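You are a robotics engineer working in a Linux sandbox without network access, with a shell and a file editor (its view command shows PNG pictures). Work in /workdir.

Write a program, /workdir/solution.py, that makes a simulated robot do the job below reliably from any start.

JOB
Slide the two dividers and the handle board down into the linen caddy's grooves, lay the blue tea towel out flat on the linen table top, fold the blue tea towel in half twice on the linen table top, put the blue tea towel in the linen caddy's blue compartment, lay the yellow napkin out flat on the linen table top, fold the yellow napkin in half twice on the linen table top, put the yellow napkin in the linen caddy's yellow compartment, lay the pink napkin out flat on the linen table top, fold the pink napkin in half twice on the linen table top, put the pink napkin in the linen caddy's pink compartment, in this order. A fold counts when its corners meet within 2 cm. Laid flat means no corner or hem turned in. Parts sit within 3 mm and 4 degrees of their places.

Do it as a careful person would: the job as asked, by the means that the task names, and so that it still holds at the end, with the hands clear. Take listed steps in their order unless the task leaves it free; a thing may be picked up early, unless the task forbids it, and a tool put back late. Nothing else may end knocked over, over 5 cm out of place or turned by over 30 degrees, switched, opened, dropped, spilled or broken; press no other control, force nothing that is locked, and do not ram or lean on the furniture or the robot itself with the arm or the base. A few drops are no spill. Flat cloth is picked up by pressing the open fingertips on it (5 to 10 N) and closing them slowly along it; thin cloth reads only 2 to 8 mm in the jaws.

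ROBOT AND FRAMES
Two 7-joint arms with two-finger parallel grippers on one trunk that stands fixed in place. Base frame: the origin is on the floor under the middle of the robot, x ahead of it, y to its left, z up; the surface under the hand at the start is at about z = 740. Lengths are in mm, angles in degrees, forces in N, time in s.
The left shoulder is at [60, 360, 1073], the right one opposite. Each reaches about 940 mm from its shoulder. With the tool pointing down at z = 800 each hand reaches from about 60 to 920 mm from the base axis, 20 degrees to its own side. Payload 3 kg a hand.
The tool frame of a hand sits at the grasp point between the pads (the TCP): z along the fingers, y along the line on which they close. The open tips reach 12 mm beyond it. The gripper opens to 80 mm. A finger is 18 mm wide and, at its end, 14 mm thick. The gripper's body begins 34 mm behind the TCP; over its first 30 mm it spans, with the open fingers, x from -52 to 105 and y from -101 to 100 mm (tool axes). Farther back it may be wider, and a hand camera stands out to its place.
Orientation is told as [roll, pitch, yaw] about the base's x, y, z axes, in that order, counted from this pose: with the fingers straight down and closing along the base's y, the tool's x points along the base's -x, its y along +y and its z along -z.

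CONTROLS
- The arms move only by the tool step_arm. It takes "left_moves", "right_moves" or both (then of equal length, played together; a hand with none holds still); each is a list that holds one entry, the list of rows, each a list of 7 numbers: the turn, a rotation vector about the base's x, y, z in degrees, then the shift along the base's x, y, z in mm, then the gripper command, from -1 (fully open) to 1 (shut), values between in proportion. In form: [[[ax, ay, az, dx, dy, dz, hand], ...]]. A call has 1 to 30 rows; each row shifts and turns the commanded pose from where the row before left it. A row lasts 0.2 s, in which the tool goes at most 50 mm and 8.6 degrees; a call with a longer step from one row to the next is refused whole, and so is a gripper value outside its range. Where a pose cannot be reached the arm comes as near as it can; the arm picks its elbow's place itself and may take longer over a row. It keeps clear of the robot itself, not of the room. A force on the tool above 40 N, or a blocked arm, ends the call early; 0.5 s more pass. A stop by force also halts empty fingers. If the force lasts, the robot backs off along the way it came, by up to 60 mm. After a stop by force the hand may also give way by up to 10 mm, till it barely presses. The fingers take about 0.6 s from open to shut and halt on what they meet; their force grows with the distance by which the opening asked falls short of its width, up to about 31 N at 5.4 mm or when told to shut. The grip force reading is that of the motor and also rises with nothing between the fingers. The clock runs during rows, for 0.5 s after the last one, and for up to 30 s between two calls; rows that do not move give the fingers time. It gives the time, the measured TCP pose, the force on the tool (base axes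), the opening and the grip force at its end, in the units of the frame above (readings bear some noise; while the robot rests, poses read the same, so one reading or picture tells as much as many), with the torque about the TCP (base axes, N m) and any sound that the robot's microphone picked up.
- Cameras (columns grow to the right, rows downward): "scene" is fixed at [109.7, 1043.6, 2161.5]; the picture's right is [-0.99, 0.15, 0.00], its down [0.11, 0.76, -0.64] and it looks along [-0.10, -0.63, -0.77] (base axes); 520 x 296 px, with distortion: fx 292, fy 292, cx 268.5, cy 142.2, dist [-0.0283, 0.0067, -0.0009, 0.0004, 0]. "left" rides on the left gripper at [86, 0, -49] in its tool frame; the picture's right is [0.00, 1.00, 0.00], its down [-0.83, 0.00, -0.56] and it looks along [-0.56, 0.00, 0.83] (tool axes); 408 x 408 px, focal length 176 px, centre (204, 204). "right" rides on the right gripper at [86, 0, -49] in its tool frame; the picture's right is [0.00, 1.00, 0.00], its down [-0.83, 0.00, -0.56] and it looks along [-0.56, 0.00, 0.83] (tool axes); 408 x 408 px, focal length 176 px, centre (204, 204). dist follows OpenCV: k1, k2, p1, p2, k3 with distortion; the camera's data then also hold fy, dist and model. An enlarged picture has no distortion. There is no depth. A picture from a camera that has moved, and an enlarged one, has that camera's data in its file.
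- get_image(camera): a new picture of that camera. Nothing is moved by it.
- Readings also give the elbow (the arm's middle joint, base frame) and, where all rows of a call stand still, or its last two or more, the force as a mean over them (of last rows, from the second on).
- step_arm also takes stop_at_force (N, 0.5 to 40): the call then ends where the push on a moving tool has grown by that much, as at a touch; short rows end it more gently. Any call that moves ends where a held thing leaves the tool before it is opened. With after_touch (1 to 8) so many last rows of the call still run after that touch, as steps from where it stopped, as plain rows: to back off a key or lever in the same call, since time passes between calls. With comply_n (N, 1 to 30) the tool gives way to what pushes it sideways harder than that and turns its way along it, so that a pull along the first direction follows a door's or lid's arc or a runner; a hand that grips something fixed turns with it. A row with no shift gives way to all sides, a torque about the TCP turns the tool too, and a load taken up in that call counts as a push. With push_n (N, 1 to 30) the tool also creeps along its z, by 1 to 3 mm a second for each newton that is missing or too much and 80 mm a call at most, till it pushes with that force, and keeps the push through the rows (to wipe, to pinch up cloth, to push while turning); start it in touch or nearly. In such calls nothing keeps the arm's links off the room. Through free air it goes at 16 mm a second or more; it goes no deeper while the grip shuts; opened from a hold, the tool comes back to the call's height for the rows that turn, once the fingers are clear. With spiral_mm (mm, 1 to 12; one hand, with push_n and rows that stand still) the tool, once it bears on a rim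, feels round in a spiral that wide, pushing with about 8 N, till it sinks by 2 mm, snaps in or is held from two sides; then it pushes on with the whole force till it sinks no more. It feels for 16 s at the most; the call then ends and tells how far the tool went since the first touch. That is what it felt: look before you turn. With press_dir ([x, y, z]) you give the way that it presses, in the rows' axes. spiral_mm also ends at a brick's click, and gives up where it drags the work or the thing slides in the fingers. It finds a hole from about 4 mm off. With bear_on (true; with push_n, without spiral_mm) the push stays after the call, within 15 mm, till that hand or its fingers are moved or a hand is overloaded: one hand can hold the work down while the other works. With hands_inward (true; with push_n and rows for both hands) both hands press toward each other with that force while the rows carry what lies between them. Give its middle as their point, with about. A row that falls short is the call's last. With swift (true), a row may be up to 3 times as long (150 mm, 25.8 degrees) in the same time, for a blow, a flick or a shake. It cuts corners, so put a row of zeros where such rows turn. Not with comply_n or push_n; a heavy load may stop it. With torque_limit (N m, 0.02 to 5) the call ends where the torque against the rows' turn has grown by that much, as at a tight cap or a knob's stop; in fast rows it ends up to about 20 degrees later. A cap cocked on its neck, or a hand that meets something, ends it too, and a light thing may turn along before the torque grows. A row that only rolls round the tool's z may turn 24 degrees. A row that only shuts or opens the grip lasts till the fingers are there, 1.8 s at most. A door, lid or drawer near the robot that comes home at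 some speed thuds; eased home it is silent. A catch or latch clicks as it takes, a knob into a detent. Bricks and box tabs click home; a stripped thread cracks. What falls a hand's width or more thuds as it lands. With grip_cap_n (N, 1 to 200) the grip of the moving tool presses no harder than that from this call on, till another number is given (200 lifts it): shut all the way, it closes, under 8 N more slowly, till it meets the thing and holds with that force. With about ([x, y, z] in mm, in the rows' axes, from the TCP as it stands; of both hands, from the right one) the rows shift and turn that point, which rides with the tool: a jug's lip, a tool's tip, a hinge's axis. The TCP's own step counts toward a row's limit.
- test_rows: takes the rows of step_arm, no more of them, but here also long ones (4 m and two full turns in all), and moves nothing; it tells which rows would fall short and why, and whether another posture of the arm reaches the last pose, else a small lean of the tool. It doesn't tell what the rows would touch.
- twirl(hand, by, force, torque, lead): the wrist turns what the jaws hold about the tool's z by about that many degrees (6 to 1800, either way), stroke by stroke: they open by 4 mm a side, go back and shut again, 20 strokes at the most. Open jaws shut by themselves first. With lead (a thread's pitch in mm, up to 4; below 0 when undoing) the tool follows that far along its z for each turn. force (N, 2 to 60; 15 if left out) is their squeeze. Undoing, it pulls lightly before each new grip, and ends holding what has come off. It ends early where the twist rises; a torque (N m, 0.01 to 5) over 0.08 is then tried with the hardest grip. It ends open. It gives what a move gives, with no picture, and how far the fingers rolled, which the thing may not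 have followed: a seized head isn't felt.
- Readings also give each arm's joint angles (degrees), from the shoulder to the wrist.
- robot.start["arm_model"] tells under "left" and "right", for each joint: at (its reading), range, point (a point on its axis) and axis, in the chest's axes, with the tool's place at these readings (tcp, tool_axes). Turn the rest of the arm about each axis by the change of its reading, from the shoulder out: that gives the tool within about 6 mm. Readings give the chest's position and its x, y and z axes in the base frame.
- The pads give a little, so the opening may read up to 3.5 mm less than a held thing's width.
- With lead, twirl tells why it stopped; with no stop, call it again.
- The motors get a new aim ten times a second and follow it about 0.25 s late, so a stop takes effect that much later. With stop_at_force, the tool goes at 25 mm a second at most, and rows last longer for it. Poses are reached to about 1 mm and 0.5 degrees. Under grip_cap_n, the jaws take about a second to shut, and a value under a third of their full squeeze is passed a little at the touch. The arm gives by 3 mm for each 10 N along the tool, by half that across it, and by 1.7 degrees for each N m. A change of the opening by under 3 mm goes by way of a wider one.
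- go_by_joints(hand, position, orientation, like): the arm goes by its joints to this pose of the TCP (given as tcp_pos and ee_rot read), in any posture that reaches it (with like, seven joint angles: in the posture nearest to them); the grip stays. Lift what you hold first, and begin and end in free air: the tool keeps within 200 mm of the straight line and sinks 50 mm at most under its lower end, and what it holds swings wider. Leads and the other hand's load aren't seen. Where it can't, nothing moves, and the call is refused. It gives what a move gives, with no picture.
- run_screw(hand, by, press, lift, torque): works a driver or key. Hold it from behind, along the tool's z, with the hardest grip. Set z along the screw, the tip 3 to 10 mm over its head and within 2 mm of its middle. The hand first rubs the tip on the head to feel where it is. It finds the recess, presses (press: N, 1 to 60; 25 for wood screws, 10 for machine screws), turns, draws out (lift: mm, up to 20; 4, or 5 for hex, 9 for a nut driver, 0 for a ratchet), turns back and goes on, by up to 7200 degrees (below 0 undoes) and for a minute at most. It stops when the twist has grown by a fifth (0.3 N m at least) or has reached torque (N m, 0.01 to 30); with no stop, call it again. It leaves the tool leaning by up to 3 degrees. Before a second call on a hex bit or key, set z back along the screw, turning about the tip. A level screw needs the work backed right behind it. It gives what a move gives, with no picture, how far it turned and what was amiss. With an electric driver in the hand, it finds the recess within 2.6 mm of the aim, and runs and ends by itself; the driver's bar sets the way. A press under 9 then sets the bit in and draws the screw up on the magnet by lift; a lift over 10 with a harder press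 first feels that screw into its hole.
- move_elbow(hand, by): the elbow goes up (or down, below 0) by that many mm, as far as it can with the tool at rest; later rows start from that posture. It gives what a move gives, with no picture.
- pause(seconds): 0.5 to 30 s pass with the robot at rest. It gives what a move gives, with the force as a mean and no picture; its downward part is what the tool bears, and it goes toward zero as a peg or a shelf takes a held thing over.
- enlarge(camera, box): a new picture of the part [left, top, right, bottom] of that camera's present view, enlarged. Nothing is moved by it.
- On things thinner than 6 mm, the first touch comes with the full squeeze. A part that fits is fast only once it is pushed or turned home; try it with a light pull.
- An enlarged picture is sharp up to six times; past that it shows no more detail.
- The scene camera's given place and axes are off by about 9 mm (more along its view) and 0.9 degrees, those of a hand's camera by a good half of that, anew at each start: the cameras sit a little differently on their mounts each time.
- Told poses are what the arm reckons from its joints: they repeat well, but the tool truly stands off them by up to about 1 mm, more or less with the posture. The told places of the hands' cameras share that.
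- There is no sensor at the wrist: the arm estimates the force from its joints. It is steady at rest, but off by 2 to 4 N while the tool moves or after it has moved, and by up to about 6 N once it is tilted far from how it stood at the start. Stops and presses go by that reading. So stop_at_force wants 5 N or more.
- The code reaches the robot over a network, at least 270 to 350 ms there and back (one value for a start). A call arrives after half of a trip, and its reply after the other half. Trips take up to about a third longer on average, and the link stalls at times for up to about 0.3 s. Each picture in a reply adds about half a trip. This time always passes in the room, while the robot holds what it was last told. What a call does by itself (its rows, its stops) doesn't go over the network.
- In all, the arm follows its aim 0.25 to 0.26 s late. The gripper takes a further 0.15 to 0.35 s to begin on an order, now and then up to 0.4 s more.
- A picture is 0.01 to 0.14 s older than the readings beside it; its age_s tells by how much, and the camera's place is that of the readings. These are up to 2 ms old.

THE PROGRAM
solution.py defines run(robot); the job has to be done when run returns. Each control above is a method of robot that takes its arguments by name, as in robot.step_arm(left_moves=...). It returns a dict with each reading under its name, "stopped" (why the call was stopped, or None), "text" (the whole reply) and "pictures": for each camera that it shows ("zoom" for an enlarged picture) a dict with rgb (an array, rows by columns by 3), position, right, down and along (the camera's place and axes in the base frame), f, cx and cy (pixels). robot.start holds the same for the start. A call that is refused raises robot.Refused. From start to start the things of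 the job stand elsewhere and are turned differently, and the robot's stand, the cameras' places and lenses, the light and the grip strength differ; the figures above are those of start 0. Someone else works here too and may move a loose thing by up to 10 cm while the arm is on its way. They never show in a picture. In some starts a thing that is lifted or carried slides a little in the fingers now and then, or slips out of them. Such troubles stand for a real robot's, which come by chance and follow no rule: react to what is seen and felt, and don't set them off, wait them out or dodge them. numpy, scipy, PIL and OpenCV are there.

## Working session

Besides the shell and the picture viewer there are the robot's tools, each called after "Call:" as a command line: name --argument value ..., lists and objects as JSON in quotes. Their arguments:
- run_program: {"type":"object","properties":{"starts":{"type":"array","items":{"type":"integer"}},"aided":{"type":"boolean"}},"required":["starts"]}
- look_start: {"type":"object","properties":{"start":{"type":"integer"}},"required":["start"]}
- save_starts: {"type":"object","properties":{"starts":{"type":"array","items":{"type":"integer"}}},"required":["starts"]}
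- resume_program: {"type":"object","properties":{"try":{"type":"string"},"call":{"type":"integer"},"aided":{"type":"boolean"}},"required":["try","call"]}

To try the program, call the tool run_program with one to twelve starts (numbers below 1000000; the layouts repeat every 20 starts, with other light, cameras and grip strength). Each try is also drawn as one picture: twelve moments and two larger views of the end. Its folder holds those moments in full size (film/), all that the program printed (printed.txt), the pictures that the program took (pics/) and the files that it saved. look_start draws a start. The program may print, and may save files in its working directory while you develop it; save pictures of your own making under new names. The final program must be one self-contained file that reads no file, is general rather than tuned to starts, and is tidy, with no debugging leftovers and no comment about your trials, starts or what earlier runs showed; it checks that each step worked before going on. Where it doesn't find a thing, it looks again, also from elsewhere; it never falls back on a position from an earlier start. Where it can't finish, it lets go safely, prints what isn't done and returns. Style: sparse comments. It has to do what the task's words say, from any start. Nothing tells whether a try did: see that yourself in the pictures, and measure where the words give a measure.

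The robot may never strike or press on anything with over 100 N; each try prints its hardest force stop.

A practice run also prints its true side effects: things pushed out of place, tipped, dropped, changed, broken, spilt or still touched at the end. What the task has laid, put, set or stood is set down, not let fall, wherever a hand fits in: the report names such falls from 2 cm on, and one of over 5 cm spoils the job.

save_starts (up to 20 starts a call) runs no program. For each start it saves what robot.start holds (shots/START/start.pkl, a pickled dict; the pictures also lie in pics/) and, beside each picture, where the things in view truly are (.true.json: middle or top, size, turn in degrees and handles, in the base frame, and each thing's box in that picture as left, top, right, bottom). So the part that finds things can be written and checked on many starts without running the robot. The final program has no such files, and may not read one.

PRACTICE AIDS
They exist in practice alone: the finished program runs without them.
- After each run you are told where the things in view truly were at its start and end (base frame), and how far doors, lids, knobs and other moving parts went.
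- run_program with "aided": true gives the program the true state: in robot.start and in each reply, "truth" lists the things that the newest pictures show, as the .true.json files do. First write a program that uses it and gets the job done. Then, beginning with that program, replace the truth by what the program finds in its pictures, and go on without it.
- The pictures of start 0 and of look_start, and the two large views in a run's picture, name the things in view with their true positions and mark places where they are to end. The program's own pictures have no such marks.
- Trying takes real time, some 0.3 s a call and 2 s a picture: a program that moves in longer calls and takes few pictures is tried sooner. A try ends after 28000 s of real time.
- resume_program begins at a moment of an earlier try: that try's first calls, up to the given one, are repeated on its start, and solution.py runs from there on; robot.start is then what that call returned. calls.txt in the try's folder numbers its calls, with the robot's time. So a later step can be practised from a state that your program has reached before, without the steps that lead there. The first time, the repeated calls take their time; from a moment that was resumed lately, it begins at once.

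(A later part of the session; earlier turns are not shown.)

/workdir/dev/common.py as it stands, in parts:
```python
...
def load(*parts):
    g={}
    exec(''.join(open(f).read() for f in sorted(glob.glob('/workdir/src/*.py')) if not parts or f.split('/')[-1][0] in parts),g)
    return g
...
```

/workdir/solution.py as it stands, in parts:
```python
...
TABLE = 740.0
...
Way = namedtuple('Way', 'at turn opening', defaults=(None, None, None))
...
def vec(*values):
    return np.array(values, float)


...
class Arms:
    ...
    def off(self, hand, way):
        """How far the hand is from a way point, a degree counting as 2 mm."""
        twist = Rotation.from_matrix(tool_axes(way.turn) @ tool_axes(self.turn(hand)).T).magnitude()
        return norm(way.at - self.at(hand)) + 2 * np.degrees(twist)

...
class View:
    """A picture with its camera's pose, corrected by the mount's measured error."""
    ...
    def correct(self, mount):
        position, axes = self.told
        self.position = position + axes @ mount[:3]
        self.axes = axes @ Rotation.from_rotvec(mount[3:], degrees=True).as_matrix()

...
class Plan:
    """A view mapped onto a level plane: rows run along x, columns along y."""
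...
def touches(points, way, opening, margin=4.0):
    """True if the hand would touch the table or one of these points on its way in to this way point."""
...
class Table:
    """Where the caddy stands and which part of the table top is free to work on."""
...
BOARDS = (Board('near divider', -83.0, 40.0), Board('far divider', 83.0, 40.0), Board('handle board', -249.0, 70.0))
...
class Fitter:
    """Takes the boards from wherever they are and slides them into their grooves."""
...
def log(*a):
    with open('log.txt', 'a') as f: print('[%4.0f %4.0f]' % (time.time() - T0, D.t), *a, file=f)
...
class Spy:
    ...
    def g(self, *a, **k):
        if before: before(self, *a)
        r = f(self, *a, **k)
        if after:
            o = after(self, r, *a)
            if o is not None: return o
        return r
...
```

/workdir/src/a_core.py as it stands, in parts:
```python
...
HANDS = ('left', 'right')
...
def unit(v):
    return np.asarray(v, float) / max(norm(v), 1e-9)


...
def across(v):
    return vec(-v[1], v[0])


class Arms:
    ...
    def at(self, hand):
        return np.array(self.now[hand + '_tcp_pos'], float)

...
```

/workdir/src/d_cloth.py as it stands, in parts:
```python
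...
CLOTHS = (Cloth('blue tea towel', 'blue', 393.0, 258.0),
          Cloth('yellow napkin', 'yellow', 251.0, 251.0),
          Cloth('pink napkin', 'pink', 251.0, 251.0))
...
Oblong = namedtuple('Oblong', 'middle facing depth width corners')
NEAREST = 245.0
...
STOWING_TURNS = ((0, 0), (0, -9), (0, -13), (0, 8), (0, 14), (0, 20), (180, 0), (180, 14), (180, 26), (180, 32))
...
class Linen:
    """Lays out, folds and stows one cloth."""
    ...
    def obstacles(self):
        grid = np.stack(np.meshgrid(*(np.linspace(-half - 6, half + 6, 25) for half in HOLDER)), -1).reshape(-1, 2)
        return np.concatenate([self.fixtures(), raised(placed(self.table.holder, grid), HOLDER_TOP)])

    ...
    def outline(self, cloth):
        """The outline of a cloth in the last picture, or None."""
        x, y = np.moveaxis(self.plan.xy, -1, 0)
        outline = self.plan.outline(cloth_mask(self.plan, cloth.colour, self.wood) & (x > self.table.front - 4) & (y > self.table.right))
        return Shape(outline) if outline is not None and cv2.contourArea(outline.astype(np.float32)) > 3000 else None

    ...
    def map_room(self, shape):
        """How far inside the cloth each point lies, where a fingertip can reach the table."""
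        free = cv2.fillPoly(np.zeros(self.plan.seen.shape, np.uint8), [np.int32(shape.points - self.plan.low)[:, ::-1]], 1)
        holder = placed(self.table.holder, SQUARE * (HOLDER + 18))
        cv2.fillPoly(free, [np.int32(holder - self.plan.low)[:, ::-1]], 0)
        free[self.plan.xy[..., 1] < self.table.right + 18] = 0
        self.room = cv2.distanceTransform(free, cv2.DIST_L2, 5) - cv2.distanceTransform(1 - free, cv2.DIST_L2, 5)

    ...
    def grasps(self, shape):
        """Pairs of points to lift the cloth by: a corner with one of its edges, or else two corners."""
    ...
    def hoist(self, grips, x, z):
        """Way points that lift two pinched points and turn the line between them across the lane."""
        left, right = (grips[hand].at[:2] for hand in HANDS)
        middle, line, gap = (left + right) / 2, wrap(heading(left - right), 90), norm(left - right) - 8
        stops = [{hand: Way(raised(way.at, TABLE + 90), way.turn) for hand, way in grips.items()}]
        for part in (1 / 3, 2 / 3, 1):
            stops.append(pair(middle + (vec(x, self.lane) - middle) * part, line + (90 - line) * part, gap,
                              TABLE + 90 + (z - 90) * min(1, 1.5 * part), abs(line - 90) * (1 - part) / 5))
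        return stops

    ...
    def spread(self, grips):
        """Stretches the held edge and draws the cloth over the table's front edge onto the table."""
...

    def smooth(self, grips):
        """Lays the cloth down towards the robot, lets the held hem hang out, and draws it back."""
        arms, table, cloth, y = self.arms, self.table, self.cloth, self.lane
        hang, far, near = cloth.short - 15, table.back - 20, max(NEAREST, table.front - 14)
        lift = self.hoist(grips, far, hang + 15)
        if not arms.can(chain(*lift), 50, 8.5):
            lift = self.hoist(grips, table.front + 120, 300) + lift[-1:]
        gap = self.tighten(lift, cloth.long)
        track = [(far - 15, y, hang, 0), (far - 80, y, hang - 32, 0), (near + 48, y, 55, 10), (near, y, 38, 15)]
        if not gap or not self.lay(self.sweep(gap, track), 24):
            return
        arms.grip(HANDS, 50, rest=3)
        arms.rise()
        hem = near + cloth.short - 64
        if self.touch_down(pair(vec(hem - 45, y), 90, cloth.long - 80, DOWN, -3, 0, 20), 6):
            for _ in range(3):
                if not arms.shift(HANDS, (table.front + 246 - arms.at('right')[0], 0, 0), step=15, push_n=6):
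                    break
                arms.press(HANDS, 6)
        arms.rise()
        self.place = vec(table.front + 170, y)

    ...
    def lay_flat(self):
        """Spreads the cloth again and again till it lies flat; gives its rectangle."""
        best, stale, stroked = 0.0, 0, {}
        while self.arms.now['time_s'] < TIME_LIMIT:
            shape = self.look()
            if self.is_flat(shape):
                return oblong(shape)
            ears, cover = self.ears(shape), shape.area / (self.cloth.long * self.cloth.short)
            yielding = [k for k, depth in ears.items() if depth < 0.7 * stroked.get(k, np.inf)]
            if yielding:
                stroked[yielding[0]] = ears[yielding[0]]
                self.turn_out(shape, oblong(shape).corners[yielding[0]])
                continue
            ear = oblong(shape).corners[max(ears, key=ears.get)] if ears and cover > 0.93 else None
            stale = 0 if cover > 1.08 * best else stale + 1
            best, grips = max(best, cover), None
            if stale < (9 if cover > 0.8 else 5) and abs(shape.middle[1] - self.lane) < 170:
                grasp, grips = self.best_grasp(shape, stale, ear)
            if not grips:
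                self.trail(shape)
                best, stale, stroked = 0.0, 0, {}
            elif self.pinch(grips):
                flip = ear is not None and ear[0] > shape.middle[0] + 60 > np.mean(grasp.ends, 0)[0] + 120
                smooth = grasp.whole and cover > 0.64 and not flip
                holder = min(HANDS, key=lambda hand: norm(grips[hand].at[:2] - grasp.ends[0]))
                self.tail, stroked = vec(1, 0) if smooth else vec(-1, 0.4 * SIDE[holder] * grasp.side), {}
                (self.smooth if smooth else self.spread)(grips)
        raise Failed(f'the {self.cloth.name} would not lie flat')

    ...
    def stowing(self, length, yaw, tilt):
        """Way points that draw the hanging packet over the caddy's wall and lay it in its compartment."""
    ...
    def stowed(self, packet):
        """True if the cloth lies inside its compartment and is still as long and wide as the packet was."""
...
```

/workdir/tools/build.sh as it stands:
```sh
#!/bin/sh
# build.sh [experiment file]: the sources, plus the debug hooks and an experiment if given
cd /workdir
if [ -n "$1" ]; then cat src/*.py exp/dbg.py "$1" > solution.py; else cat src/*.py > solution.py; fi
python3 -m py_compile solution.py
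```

```bash
cd /workdir; python3 - <<'E'
p='src/d_cloth.py'; s=open(p).read()
def rep(a,b):
    global s
    assert s.count(a)==1,(a,s.count(a)); s=s.replace(a,b)
rep("    def smooth(self, grips):","    def smooth(self, grips, shape):")
rep('''        hang, far, near = cloth.short - 15, table.back - 20, max(NEAREST, table.front - 14)
''','''        left, right = (grips[hand].at[:2] for hand in HANDS)
        sideways = (shape.points - left) @ across(unit(left - right))
        # A hem that reaches far beyond the fingers must not all hang out, or it pulls the cloth off the table.
        excess = max(min(sideways.max(), -sideways.min()) - 40, 0)
        hang, far, near = cloth.short - 15, table.back - 20, max(NEAREST, table.front - 14 + excess)
''')
rep("hem = near + cloth.short - 64","hem = near + cloth.short - 64 - excess")
rep('''                (self.smooth if smooth else self.spread)(grips)
''','''                if smooth:
                    self.smooth(grips, shape)
                else:
                    self.spread(grips)
''')
open(p,'w').write(s)
E
tools/build.sh; cat tools/off.py | head -40; sed -n 262,568p src/c2_boards.py
```

```text
import sys, glob, pickle, numpy as np, cv2
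src = ''.join(open(f).read() for f in sorted(glob.glob('/workdir/src/*.py'))); exec(src)
np.set_printoptions(precision=1, suppress=True, linewidth=200)
def pic(run, n): return pickle.load(open(glob.glob(f'/workdir/runs/{run}*/p{n:03d}_*.pkl')[0], 'rb'))
class FakeArms:
    def __init__(s): s.now = {}
    at = Arms.at; turn = Arms.turn
def calibrated(run):
    eyes = Eyes(None, FakeArms()); it = iter(range(1, 6)); eyes.go = lambda *a: None
    eyes.whole = lambda h: View(pic(run, next(it)))
    t = [t for t in pic(run, 1)['truth'] if t['name'] == 'linen caddy'][0]
    Table.find_caddy = lambda s: vec(*t['centre'][:2], 0)
    return Table(eyes.arms, eyes), eyes
        return Way(vec(*place[:2], foot) + outboard * offset - tool_axes(turn)[:, 2] * height, turn)

    def at_groove(self, board, hand, height):
        return [self.hold_at(hand, self.groove(board) - (8, 0, 0), foot, height) for foot in (CARRY, FLOOR)]

    def choose_hold(self, board, place):
        """A hand that reaches both the board and its groove, how high it grips and how far it leans."""
        for lean in (0, 4, 8, 12):
            for hand in ('right', 'left'):
                height = next((h for h in board.height - vec(10, 7, 4) if not touches(
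                    self.obstacles(), self.hold_at(hand, place, IN_HOLDER, h, lean), 0, 3)), board.height - 1)
                stops = [self.hold_at(hand, place + (8, 0, 0), foot, height, lean) for foot in (CARRY, IN_HOLDER, CARRY)]
                if self.reaches(hand, stops + self.at_groove(board, hand, height)):
                    return hand, height, lean
        return None

    def measure(self, board, hand, corners_for, start, doubt):
        """Fits the board's outline in a close-up of its outboard half; None if it is not there."""
        axes, at = tool_axes(self.arms.turn(hand)), self.arms.at(hand)
        view = self.eyes.close_up(hand, [at + axes @ p for p in ((112, 0, 45), (5, 0, 20))])
        level = board_level(view, self.eyes.wood[hand])
        found, agreeing = fit_outlines(start, doubt, lambda values: [(view, corners_for(values), level)], (14, 6, 2))
        return found if agreeing > 16 else None

    def pick(self, board, pose, hand, height, lean):
        """Grips a standing board and lifts it; gives the grip's height over its foot, or None."""
        arms, place = self.arms, pose[[0, 1, 3]]
        foot = TABLE if norm(place[:2] - self.bench()[:2]) < 60 else IN_HOLDER
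        opening = 28 if board.height == 40 else 52
        over = self.hold_at(hand, place, foot + 48, board.height - 1, lean)
        arms.follow({hand: [Way(over.at + (0, 0, 60), over.turn, opening), over]})

        def leaning_pose(p):
            pose = upright(p, foot) + (0, 0, 0, 0, 0, p[3])
            return pose + np.r_[(board_axes(pose)[2] - (0, 0, 1)) * WAIST, 0, 0, 0]

        found = self.measure(board, hand, lambda p: board_corners(board, leaning_pose(p)), np.r_[place, 0], (10, 10, 4, 3))
        if found is None:
            return None
        place, hold = found[:3], self.hold_at(hand, found[:3], foot, height, lean)
        slant = raised(board_axes(leaning_pose(found))[2] + tool_axes(hold.turn)[:, 2], 0) * height * (0.8 if opening < 30 else 0.3)
        arms.move({hand: Way(hold.at + slant - tool_axes(hold.turn)[:, 2] * 30, hold.turn)})
        if not arms.move({hand: Way(hold.at + slant)}, step=8, stop_at_force=12):
            arms.follow({hand: [hold, Way(opening=SHUT)]})
        height = arms.at(hand)[2] - foot
        if not self.holds(hand):
            arms.grip([hand], opening)
            return None
        arms.follow({hand: [Way(arms.at(hand) - tool_axes(hold.turn)[:, 2] * 25),
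                            self.hold_at(hand, place, CARRY, height, lean)]}, step=12)
        return height

    def in_hand(self, board, hand, height):
        """The board's pose in the tool's frame, taken with y and z reversed."""
        axes, at = tool_axes(self.arms.turn(hand)) * (1, -1, -1), self.arms.at(hand)
        return self.measure(board, hand, lambda p: at + board_corners(board, p) @ axes.T,
                            vec(-OFF_CENTRE, 0, WAIST - height, 0, 0, 0), (10, 0.7, 0.15, 0.4, 0.6, 0.3))

    def above_groove(self, board, hand, grip, foot):
        place = self.groove(board)
        turn = closing_along(hand, place[2] + 90) - (0, 0, grip[3])
        return Way(vec(*place[:2], foot + WAIST) - tool_axes(turn) @ (grip[:3] * (1, -1, -1)), turn)

    def threading(self, board, entry):
        """Way points that feed the far end of the board into its groove, and then the end under the camera."""
        outboard, sideways, _ = tool_axes(entry.turn).T
        middle = raised(self.groove(board), RIM)

        def way(out, near, far):
            (near_aside, near_up), (far_aside, far_up) = near, far
            tilt, swing = np.degrees(vec(near_up - far_up, near_aside - far_aside) / (2 * HALF_BOARD))
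            turn = leaning(entry.turn, outboard, tilt) - (0, 0, swing)
            shift = outboard * out + sideways * (near_aside + far_aside) / 2 + (0, 0, (near_up + far_up) / 2)
            return Way(middle + shift + tool_axes(turn) @ tool_axes(entry.turn).T @ (entry.at - middle), turn)

        parts = np.linspace(0, 1, 45)
        sweep = 3 * np.sin(6 * np.pi * parts) * np.minimum(1, 4 - 4 * parts)
        return ([way(1, (aside, 12 - 7 * part), (aside, 3 - 10 * part)) for part, aside in zip(parts, sweep)]
                + [way(max(-3.5, 1 - 30 * part), (aside, 5 - 16 * part), (0, -7 - 3 * part)) for part, aside in zip(parts, sweep)])

    def slide_in(self, board, hand, height):
        """Lines the held board up with its grooves and lowers it; true if it went all the way down."""
        arms, grip = self.arms, self.in_hand(board, hand, height)
        if grip is None or abs(grip[4]) > 4:
            return False
        high, low = (self.above_groove(board, hand, grip, foot) for foot in (CARRY, RIM + 10))
        inland = vec(max(0, self.table.front + 140 - high.at[0]), 0, 0)
        arms.follow({hand: [Way(high.at + inland, high.turn), Way(low.at + inland * 0.6 + (0, 0, 4)), low]}, step=25)
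        if not self.holds(hand) or not self.table.measure_caddy(hand):
            return False
        entry = self.above_groove(board, hand, grip, RIM)
        ways = self.threading(board, entry)
        arms.settle(hand, ways[0], 1.0)
        aim = entry.at - 1.5 * tool_axes(entry.turn)[:, 0]
        if not arms.follow({hand: ways + [Way(aim - (0, 0, 14), entry.turn)]}, stop_at_force=18):
            arms.move({hand: Way(aim - (0, 0, 50), entry.turn)}, step=5, stop_at_force=8)
        return self.holds(hand) and arms.at(hand)[2] - entry.at[2] < FLOOR - RIM + 7

    def press_home(self, board, hand):
        """Lets go and presses on the board's top; true if that is where it belongs at both ends."""
        arms, top = self.arms, FLOOR + board.height + TIP
        arms.follow({hand: [Way(opening=26), Way((*arms.at(hand)[:2], top + 20))]}, step=15)
        spots, heights = placed(self.groove(board), [(45, 0), (-45, 0), (0, 0)]), []
        in_reach = [spot for spot in spots if arms.can({hand: [Way((*spot, top + 15)), Way((*spot, top - 8))]})]
        for spot in in_reach[:2] or [arms.at(hand)[:2]]:
            arms.move({hand: Way((*spot, top + 15), None, SHUT)}, step=25, rest=2)
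            arms.move({hand: Way((*spot, top - 8))}, step=4, stop_at_force=7)
            heights.append(arms.at(hand)[2] - top)
            arms.shift([hand], (0, 0, 15))
        arms.rise(TABLE + 150)
        return np.abs(heights).max() < 3.5

    def take_again(self, hand, way):
        """Grips a board that did not go home where it was let go, and draws it out."""
        arms = self.arms
        arms.move({hand: Way(way.at + (0, 0, 50), way.turn, 34)}, step=25, rest=1)
        arms.move({hand: way}, step=8, stop_at_force=7)
        arms.grip([hand], SHUT)
        if not self.holds(hand):
            self.let_go(hand)

    def reseat(self, board, hand, height, offset=OFF_CENTRE):
        """Stands the held board on the free table and slides the loosened fingers to their usual place on it."""
        arms, runs = self.arms, np.arange(30.0, 115)
        arms.move({hand: Way((*arms.at(hand)[:2], max(arms.at(hand)[2], CARRY + 20 + height)))}, step=12)
        stops = [self.hold_at(hand, self.bench(), foot, height, 0, offset) for foot in (CARRY + 20, TABLE + 45, TABLE - 25)]
        arms.follow({hand: stops[:2]}, step=25)
        if self.holds(hand):
            arms.move({hand: stops[2]}, step=5, stop_at_force=10)
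        slide = np.inf
        for _ in range(4):
            if slide > 30 and self.holds(hand):
                view, outboard = self.eyes.whole(hand), tool_axes(stops[2].turn)[:, 0]
                line = view.pixel(raised(arms.at(hand) + outboard * runs[:, None], TABLE))
                beyond = sample(board_level(view, self.eyes.wood[hand]), line[None])[0] < 0.5
                slide = runs[beyond].min(initial=runs[-1]) - HALF_BOARD + OFF_CENTRE
                usual = raised(arms.at(hand) + outboard * slide, TABLE + board.height - 10)
                arms.follow({hand: [Way(opening=12), Way(usual, stops[2].turn), Way(), Way(opening=SHUT)]}, step=10)
        return board.height - 10

    def let_go(self, hand, opening=30):
        self.arms.grip([hand], opening, rest=1)
        self.arms.shift([hand], -50 * tool_axes(self.arms.turn(hand))[:, 2], step=15)

    def rescue_grips(self, board, pose):
        """Grips that fit on a fallen board, best first."""
        along_it, through, up = board_axes(pose)
        if board.height == 40 and up[2] < 0:
            up = -up
        flat, grips = through * np.sign(through[2]), []
        for run, sense, hand in product((55, -55, 78, -78, 100, -100, 30, -30, 0), (1, -1), HANDS):
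            top = board_top(board, run)
            for point, outward, opening in ((up * (top - 8), up, 34.0), (up * (top - WAIST) / 2 + flat * 8, flat, min(80, top + WAIST + 24))):
                axes = np.array([sense * along_it, np.cross(-outward, sense * along_it), -outward]).T
                turn = Rotation.from_matrix(axes * (-1, 1, -1)).as_euler('xyz', degrees=True)
                turn[2] = wrap(turn[2], -80 * SIDE[hand])
                way, awkward = Way(pose[:3] + along_it * run + point, turn, opening), abs(turn[2] + 80 * SIDE[hand])
                cost = 2 * (1 - outward[2]) + abs(abs(run) - 55) / 100 + 0.5 * (run * sense < 30) + awkward / 400 - SIDE[hand] * way.at[1] / 3000
                if outward[2] > 0.55 and awkward < 115:
                    grips.append((cost, Grip(hand, way, outward is up, run * sense, up)))
        obstacles = self.obstacles()
        for _, grip in sorted(grips, key=lambda item: item[0]):
            high, back = approach(grip.way, 45)
            bench = self.hold_at(grip.hand, self.bench(), CARRY, 30, 0, grip.offset)
            if not touches(obstacles, grip.way, grip.way.opening, 3) and self.reaches(grip.hand, [high, back, grip.way, high, bench]):
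                yield grip

    def rescue(self, board, pose, fumbles):
        """Takes up a board that lies, leans or stands out of reach.

        Gives the hand and its grip's height if it can go on to the groove; else it leaves the board better placed."""
        if abs(board_axes(pose)[1][2]) > 0.88 and fumbles % 4 != 1:
            pose = np.r_[pose[:4], 0, np.copysign(90, np.sin(np.radians(pose[5])))]
        arms, grips = self.arms, list(islice(self.rescue_grips(board, pose), fumbles % 5 + 1))
        if (not grips or fumbles % 3 == 2) and self.drag_clear(board, pose, fumbles // 3) or not grips:
            return None
        hand, way, edgewise, offset, up = grips[-1]
        self.reaches(hand, [way])
        arms.follow({hand: approach(way, 45)})
        arms.move({hand: Way(way.at + tool_axes(way.turn)[:, 2] * (3 if edgewise else 8))}, step=6, stop_at_force=7)
        arms.shift([hand], (0, 0, 0.5))
        arms.grip([hand], SHUT)
        edgewise = self.holds(hand) and (edgewise or board.height == 40)
        if not edgewise and not self.holds(hand, 30, 76):
            return self.let_go(hand, way.opening)
        arms.shift([hand], (0, 0, 90), step=12)
        if not edgewise and offset >= 30:
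            handed = self.hand_over(board, hand, offset, np.sign(tool_axes(way.turn)[:, 1] @ up))
            if handed:
                hand, offset, edgewise = OTHER[hand], handed, True
        if edgewise:
            height = self.reseat(board, hand, board_top(board, offset) + WAIST - 8, offset)
            return (hand, height) if self.holds(hand) and self.reaches(hand, self.at_groove(board, hand, height)) else self.let_go(hand)
        stops = [self.hold_at(hand, self.bench(), z, TIP, 0, offset) for z in (CARRY + 30, TABLE + 30, TABLE - 5)]
        arms.follow({hand: stops[:2]}, step=25)
        arms.move({hand: stops[2]}, step=5, stop_at_force=7)
        self.let_go(hand, way.opening)

    def drag(self, spot, pull, opening=SHUT, facing=0.0, swing=0.0):
        """Presses the fingertips on this spot and draws it along the table; false if no hand can."""
        arms, obstacles = self.arms, self.obstacles()
        for (lean, yaw), hand in product(((0, 0), (0, 90), (10, 0), (18, 180), (32, 180)), ('right', 'left')):
            turn = leaning(vec(0, 0, facing - yaw * SIDE[hand]), along(facing), lean)
            touch = Way(spot - TIP * tool_axes(turn)[:, 2], turn, opening)
            end = Way(touch.at + pull, turn + (0, 0, swing))
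            sunk = [way._replace(at=raised(way.at, DOWN + 4)) for way in (touch, end)] if opening == SHUT else [touch, end]
            if not any(touches(obstacles, way, opening, 2) for way in sunk) and self.reaches(hand, [*approach(touch, 18), touch, end]):
                arms.follow({hand: approach(touch, 18)})
                arms.move({hand: Way(raised(touch.at, DOWN - 4))}, step=5, stop_at_force=6)
                arms.press([hand], 6)
                arms.move({hand: Way(arms.at(hand) + pull - (0, 0, 1.5), end.turn)}, step=7)
                arms.rise()
                return True
        return False

    def drag_clear(self, board, pose, skip):
        """Slides a board to where a grip fits on it: lengthwise if that will do, else towards the robot."""
        along_it, table = board_axes(pose)[0], self.table
        if pose[1] < table.right:
            return False
        along_it = along_it * np.copysign(1, -along_it[1])
        level, middle, inland = unit(raised(along_it, 0)), pose[:3] + (0, 0, 3), raised(self.bench()[:2] + (0, 25) - pose[:2], 0)
        room = (pose[1] + HALF_BOARD * along_it[1] - table.right - 14) / max(-level[1], 0.1)
        pulls = [(middle + along_it * 102, level * np.clip(room, 0, 90)), (middle - along_it * 102, level * -80)]
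        if pose[2] > TABLE + 14 or norm(pose[:2] - table.holder[:2]) < 60:
            pulls += [(middle + along_it * run, vec(-by, 0, 0)) for by in (40, 70) for run in (102, 0)]
        else:
            pulls = [(middle + along_it * run, unit(inland) * min(150, norm(inland))) for run in (0, 80, -80)] + pulls
        pulls = [(spot, pull) for spot, pull in pulls if norm(pull) > 25]
        useful = (item for item in np.roll(pulls, -skip, 0) if any(self.rescue_grips(board, pose + np.r_[item[1], 0, 0, 0])))
        self.home = table.holder if self.home is None else self.home
        return any(self.drag(*item) for item in useful) or any(self.drag(*item) for item in pulls[::-1])

    def find_holder(self):
        """The empty holder's pose, from its pale ribs and dark slots."""
        low, high = self.home[:2] - (230, 190), self.home[:2] + (130, 190)
        corners = raised(low + (high - low) * (SQUARE + 1) / 2, HOLDER_TOP)
        view = self.eyes.aim('right', vec(min(self.home[0] - 100, 620), min(self.home[1], -60), 1130), corners, 0)
        return spot_holder(Plan(view, low, high, HOLDER_TOP, 2), self.home[2])

    def restore_holder(self):
        """Slides the holder back if it came along with a dragged board."""
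        for attempt in range(4 if self.home is not None else 0):
            pose = self.table.holder = self.find_holder()
            back = self.home - pose
            if attempt == 3 or norm(back[:2]) < 22 and abs(back[2]) < 12:
                return
            self.drag(raised(pose, HOLDER_TOP), raised(back, 0), 70, pose[2], back[2])

    def hand_over(self, board, giver, offset, upward):
        """Passes a board held flat to the other hand, which takes its top edge; gives that grip's offset, or None."""
        arms, taker, side = self.arms, OTHER[giver], SIDE[giver]
        taken = max(OFF_CENTRE, 110 - offset)
        up = vec(0, -side, 1) / np.sqrt(2)
        for upward in (upward, -upward)[:2 if board.height == 40 else 1]:
            yaws = (0, 180 * side) if upward == -side else (-180 * side, 0)
            turns = [leaning(vec(0, 0, yaw), (0, toward), 45) for yaw, toward in zip(yaws, (-side, side))]
            (give_x, _, give_z), (take_x, _, take_z) = (tool_axes(turn).T for turn in turns)
            for x, y in ((150, 0), (190, 0), (150, 80), (150, -80), (110, 0), (230, 0)):
                middle = vec(self.table.front + x, max(y, self.table.right + 60), TABLE + 170)
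                give = Way(middle + give_x * offset + up * (board_top(board, offset) - WAIST) / 2 - give_z * 8, turns[0])
                take = Way(middle + take_x * taken + up * (board_top(board, taken) - 8), turns[1], 40)
                ready = Way(take.at - take_z * 90, take.turn, 40)
                away = Way(give.at - give_z * 70)
                if arms.can({giver: [give, Way(), away], taker: [ready, take, Way()]}):
                    arms.rise(TABLE + 170)
                    arms.move({giver: give, taker: ready}, step=30)
                    if self.holds(giver, 30, 76) and not arms.move({taker: take}, step=8, stop_at_force=8):
                        arms.grip([taker], SHUT)
                    if not self.holds(taker):
                        arms.follow({taker: [Way(opening=40), ready]})
                        arms.move({taker: arms.make_room(taker, self.bench()[1])})
                        return None
                    arms.follow({giver: [Way(opening=80), away]}, step=15)
                    arms.move({giver: arms.make_room(giver, self.bench()[1])})
                    return taken
        return None

    def fit(self, board):
        arms, self.before = self.arms, None
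        misses = fumbles = 0
        for _ in range(16):
            pose = self.find(board, misses)
            choice = self.choose_hold(board, pose[[0, 1, 3]]) if stands(pose) and pose[1] > self.table.right + 60 else None
            if choice:
                hand, height = choice[0], self.pick(board, pose, *choice)
                misses += height is None
            else:
                hand, height = self.rescue(board, pose, fumbles) or (None, None)
                fumbles += 1
            for _ in range(5):
                if height is None or not self.holds(hand):
                    break
                if arms.at(hand)[2] < RIM + height:
                    arms.shift([hand], (0, 0, CARRY - TABLE), step=15)
                if self.slide_in(board, hand, height):
                    held = Way(arms.at(hand), arms.turn(hand))
                    if self.press_home(board, hand):
                        self.seated.append(board)
                        self.waiting = []
                        return
                    self.take_again(hand, held)
                if self.holds(hand):
                    height = self.reseat(board, hand, height)
            if height is not None and self.holds(hand):
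                self.let_go(hand)
        raise Failed(f'the {board.name} would not go into its grooves')
```

```bash
cd /workdir; sed -i 's/^TIME_LIMIT = .*/TIME_LIMIT = 2900.0/' src/d_cloth.py; tools/build.sh; cat > /tmp/t.py <<'E'
exec(open('/workdir/tools/off.py').read())
import re
from unittest.mock import MagicMock
class E:
    def go(s,*a): pass
    def plan(s,hand,low,high,z=TABLE):
        v=View(s.p); v.correct(s.mount[s.p['hand']]); return Plan(v,low,high,z)
def setup(d,cloth):
    cal=pickle.load(open(d+'/cal.pkl','rb')); e=E(); e.mount,e.wood=cal['mount'],cal['wood']
    T=Table.__new__(Table); T.caddy,T.front,T.holder=cal['caddy'],cal['front'],cal['holder']; T.back=T.front+321
    L=Linen(cloth,MagicMock(),e,T,T.fixtures); L.lane=0.; return L,e
for d in sorted(glob.glob('/workdir/runs/072_start*'))+sorted(glob.glob('/workdir/runs/071_start29[0-6]')):
    out=[]
    for l in open(d+'/log.txt'):
        m=re.search(r'look (\d+) (\w+)',l)
        if m: n,col=int(m[1]),m[2]
        m=re.search(r'FOLD True.* d (\d+) w (\d+)',l)
        if m: pk=Oblong(0,0,int(m[1]),int(m[2]),0)
        if l.strip().endswith(' smooth'):
            L,e=setup(d,[c for c in CLOTHS if c.colour==col][0]); e.p=pickle.load(open(glob.glob(f'{d}/p{n:03d}_*.pkl')[0],'rb'))
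            c=vec(*[t for t in e.p['truth'] if t['name']==L.cloth.name][0]['centre'][:2]); L.plan=e.plan(0,c-270,c+270); L.wood=e.wood[e.p['hand']]
            sh=L.outline(L.cloth); L.map_room(sh); L.reachable=lambda *a: True
            gs=[g for g in sorted(L.grasps(sh),key=lambda g:-g.score) if g.whole]
            grips=next(filter(None,map(L.stance,gs)),None)
            if grips:
                got={}
                L.tighten=lambda *a:200.; L.lay=lambda w,s: got.update(near=w['left'][-1].at[0]) or True; L.touch_down=lambda *a:False
                L.smooth(grips,sh); out.append(round(got['near']-L.table.front+14))
        if 'STOW' in l and '072' in d:
            L,e=setup(d,[c for c in CLOTHS if c.colour==col][0]); e.p=pickle.load(open(sorted(glob.glob(f'{d}/p*_stowed.pkl'))[-1],'rb'))
            out.append(('stowed',L.stowed(pk)))
    print(d[-3:],out)
F=Fitter.__new__(Fitter); F.table=L.table; F.seated=list(BOARDS); F.waiting=[]
for c in CLOTHS:
    L.cloth=c; w=200 if c is CLOTHS[0] else 130
    print(c.colour,[t for t in STOWING_TURNS if not any(touches(F.obstacles(),x,26) for x in L.stowing(w,*t))])
L.cloth=CLOTHS[1]; r=L.stowing(130,0,-9); [print(x) for x in r]
print([touches(F.obstacles(),Way(r[3].at+(r[4].at-r[3].at)*k,r[3].turn+(r[4].turn-r[3].turn)*k),8) for k in np.linspace(0,1,9)])
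E
python3 /tmp/t.py; python3 -m pyflakes solution.py 2>&1 | head; grep -n "#" solution.py | cut -c1-170; grep -n "print(\|open(\|truth" solution.py
```

```text
300 [0, 0, 0]
301 [0, ('stowed', True)]
302 [0, ('stowed', True)]
304 [0, 0, ('stowed', True)]
305 [0, ('stowed', True)]
309 [31, 31]
310 [0, ('stowed', True)]
311 [0, 0]
313 [0, 0, 0, ('stowed', True)]
315 [0, 0, ('stowed', np.False_)]
316 [8]
319 []
290 [0, 0, 0, 0]
291 [0, 0, 0, 0, 0, 0, 0, 0]
292 [0, 0, 0, 0, 0, 0, 0]
294 [0, 0, 0, 0, 0, 0, 0]
296 [0, 0, 0, 0]
blue [(0, 0), (0, -9), (0, -13), (0, 8), (0, 14), (180, 0), (180, 14)]
yellow [(0, -9), (0, -13), (180, 0), (180, 26), (180, 32)]
pink [(0, 0), (0, -9), (0, -13), (0, 8), (0, 20), (180, 14), (180, 26), (180, 32)]
Way(at=array([ 478.2, -503.6,  930. ]), turn=array([ 0. , -7. , -0.2]), opening=None)
Way(at=array([ 478.3, -483.6,  895. ]), turn=array([ 0. , -7. , -0.2]), opening=None)
Way(at=array([ 478.5, -413.6,  861. ]), turn=array([-10. ,  -7. ,  -0.2]), opening=None)
Way(at=array([ 478.8, -353.6,  826. ]), turn=array([-15. ,  -7. ,  -0.2]), opening=None)
Way(at=array([ 478.9, -309.6,  781. ]), turn=array([-10.3,   9. ,  -0.2]), opening=None)
[False, False, False, False, False, False, False, False, False]
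python3.13: No module named pyflakes
22:# A way point: position, (roll, pitch, yaw) and opening; None keeps the last value.
485:# Each compartment's place along the caddy, and its patch's tint against the caddy's green.
487:# The gripper's body, back, camera and wrist: their span in the tool's x, half width and end in z.
665:# A board's pose is its middle, WAIST above its foot, then its heading, pitch and roll.
1230:# One hand takes a hem this far from its middle, towards the loose corners, which would otherwise splay.
1528:            # A shortfall is a hem turned in at one end, which only opens if the fingers keep off it.
1602:        # A hem that reaches far beyond the fingers must not all hang out, or it pulls the cloth off the table.
1870:        # What is missing between the edge and the far hem is in the jaws, and falls forwards when they open.
1893:        # A packet held off its middle hangs askew unless the hand is tilted against that.
1990:        print(f'Stopped: {reason}. Not done: {"; ".join(to_do)}.')
```

```bash
cd /workdir; python3 - <<'E'
p='src/d_cloth.py'; s=open(p).read()
def rep(a,b):
    global s
    assert s.count(a)==1,(a,s.count(a)); s=s.replace(a,b)
rep('''        sideways = (shape.points - left) @ across(unit(left - right))
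        # A hem that reaches far beyond the fingers must not all hang out, or it pulls the cloth off the table.
        excess = max(min(sideways.max(), -sideways.min()) - 40, 0)
''','''        # Held near its middle, the cloth must not be let hang out as far, or it slides off the table.
        excess = max(cloth.short - 89 - 2 * abs((shape.middle - left) @ across(unit(left - right))), 0)
''')
open(p,'w').write(s)
E
tools/build.sh; python3 /tmp/t.py | head -17; grep -n "self.middle" src/b_view.py
```

```text
300 [29, 5, 0]
301 [20, ('stowed', True)]
302 [4, ('stowed', True)]
304 [18, 0, ('stowed', True)]
305 [7, ('stowed', True)]
309 [31, 31]
310 [0, ('stowed', True)]
311 [23, 3]
313 [0, 0, 0, ('stowed', True)]
315 [0, 0, ('stowed', np.False_)]
316 [43]
319 []
290 [1, 0, 20, 0]
291 [7, 0, 3, 30, 6, 0, 0, 35]
292 [0, 0, 0, 0, 11, 14, 33]
294 [19, 0, 2, 9, 22, 5, 0]
296 [0, 8, 32, 14]
160:        self.middle = vec(moments['m10'], moments['m01']) / max(self.area, 1)
```

```bash
cd /workdir; sed -i 's/cloth.short - 89 - 2/cloth.short - 105 - 2/' src/d_cloth.py; tools/build.sh; python3 /tmp/t.py | sed -n '1p;11p'; cp solution.py final_B.py; grep -n "TIME_LIMIT\|^def run" solution.py; tail -5 solution.py
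```

```text
300 [13, 0, 0]
316 [27]
1233:TIME_LIMIT = 2900.0
1709:        while self.arms.now['time_s'] < TIME_LIMIT:
1974:def run(robot):
            Linen(cloth, arms, eyes, table, fitter.obstacles).put_away()
            del to_do[0]
    except (Failed, robot.Refused) as reason:
        print(f'Stopped: {reason}. Not done: {"; ".join(to_do)}.')
    arms.release()
```

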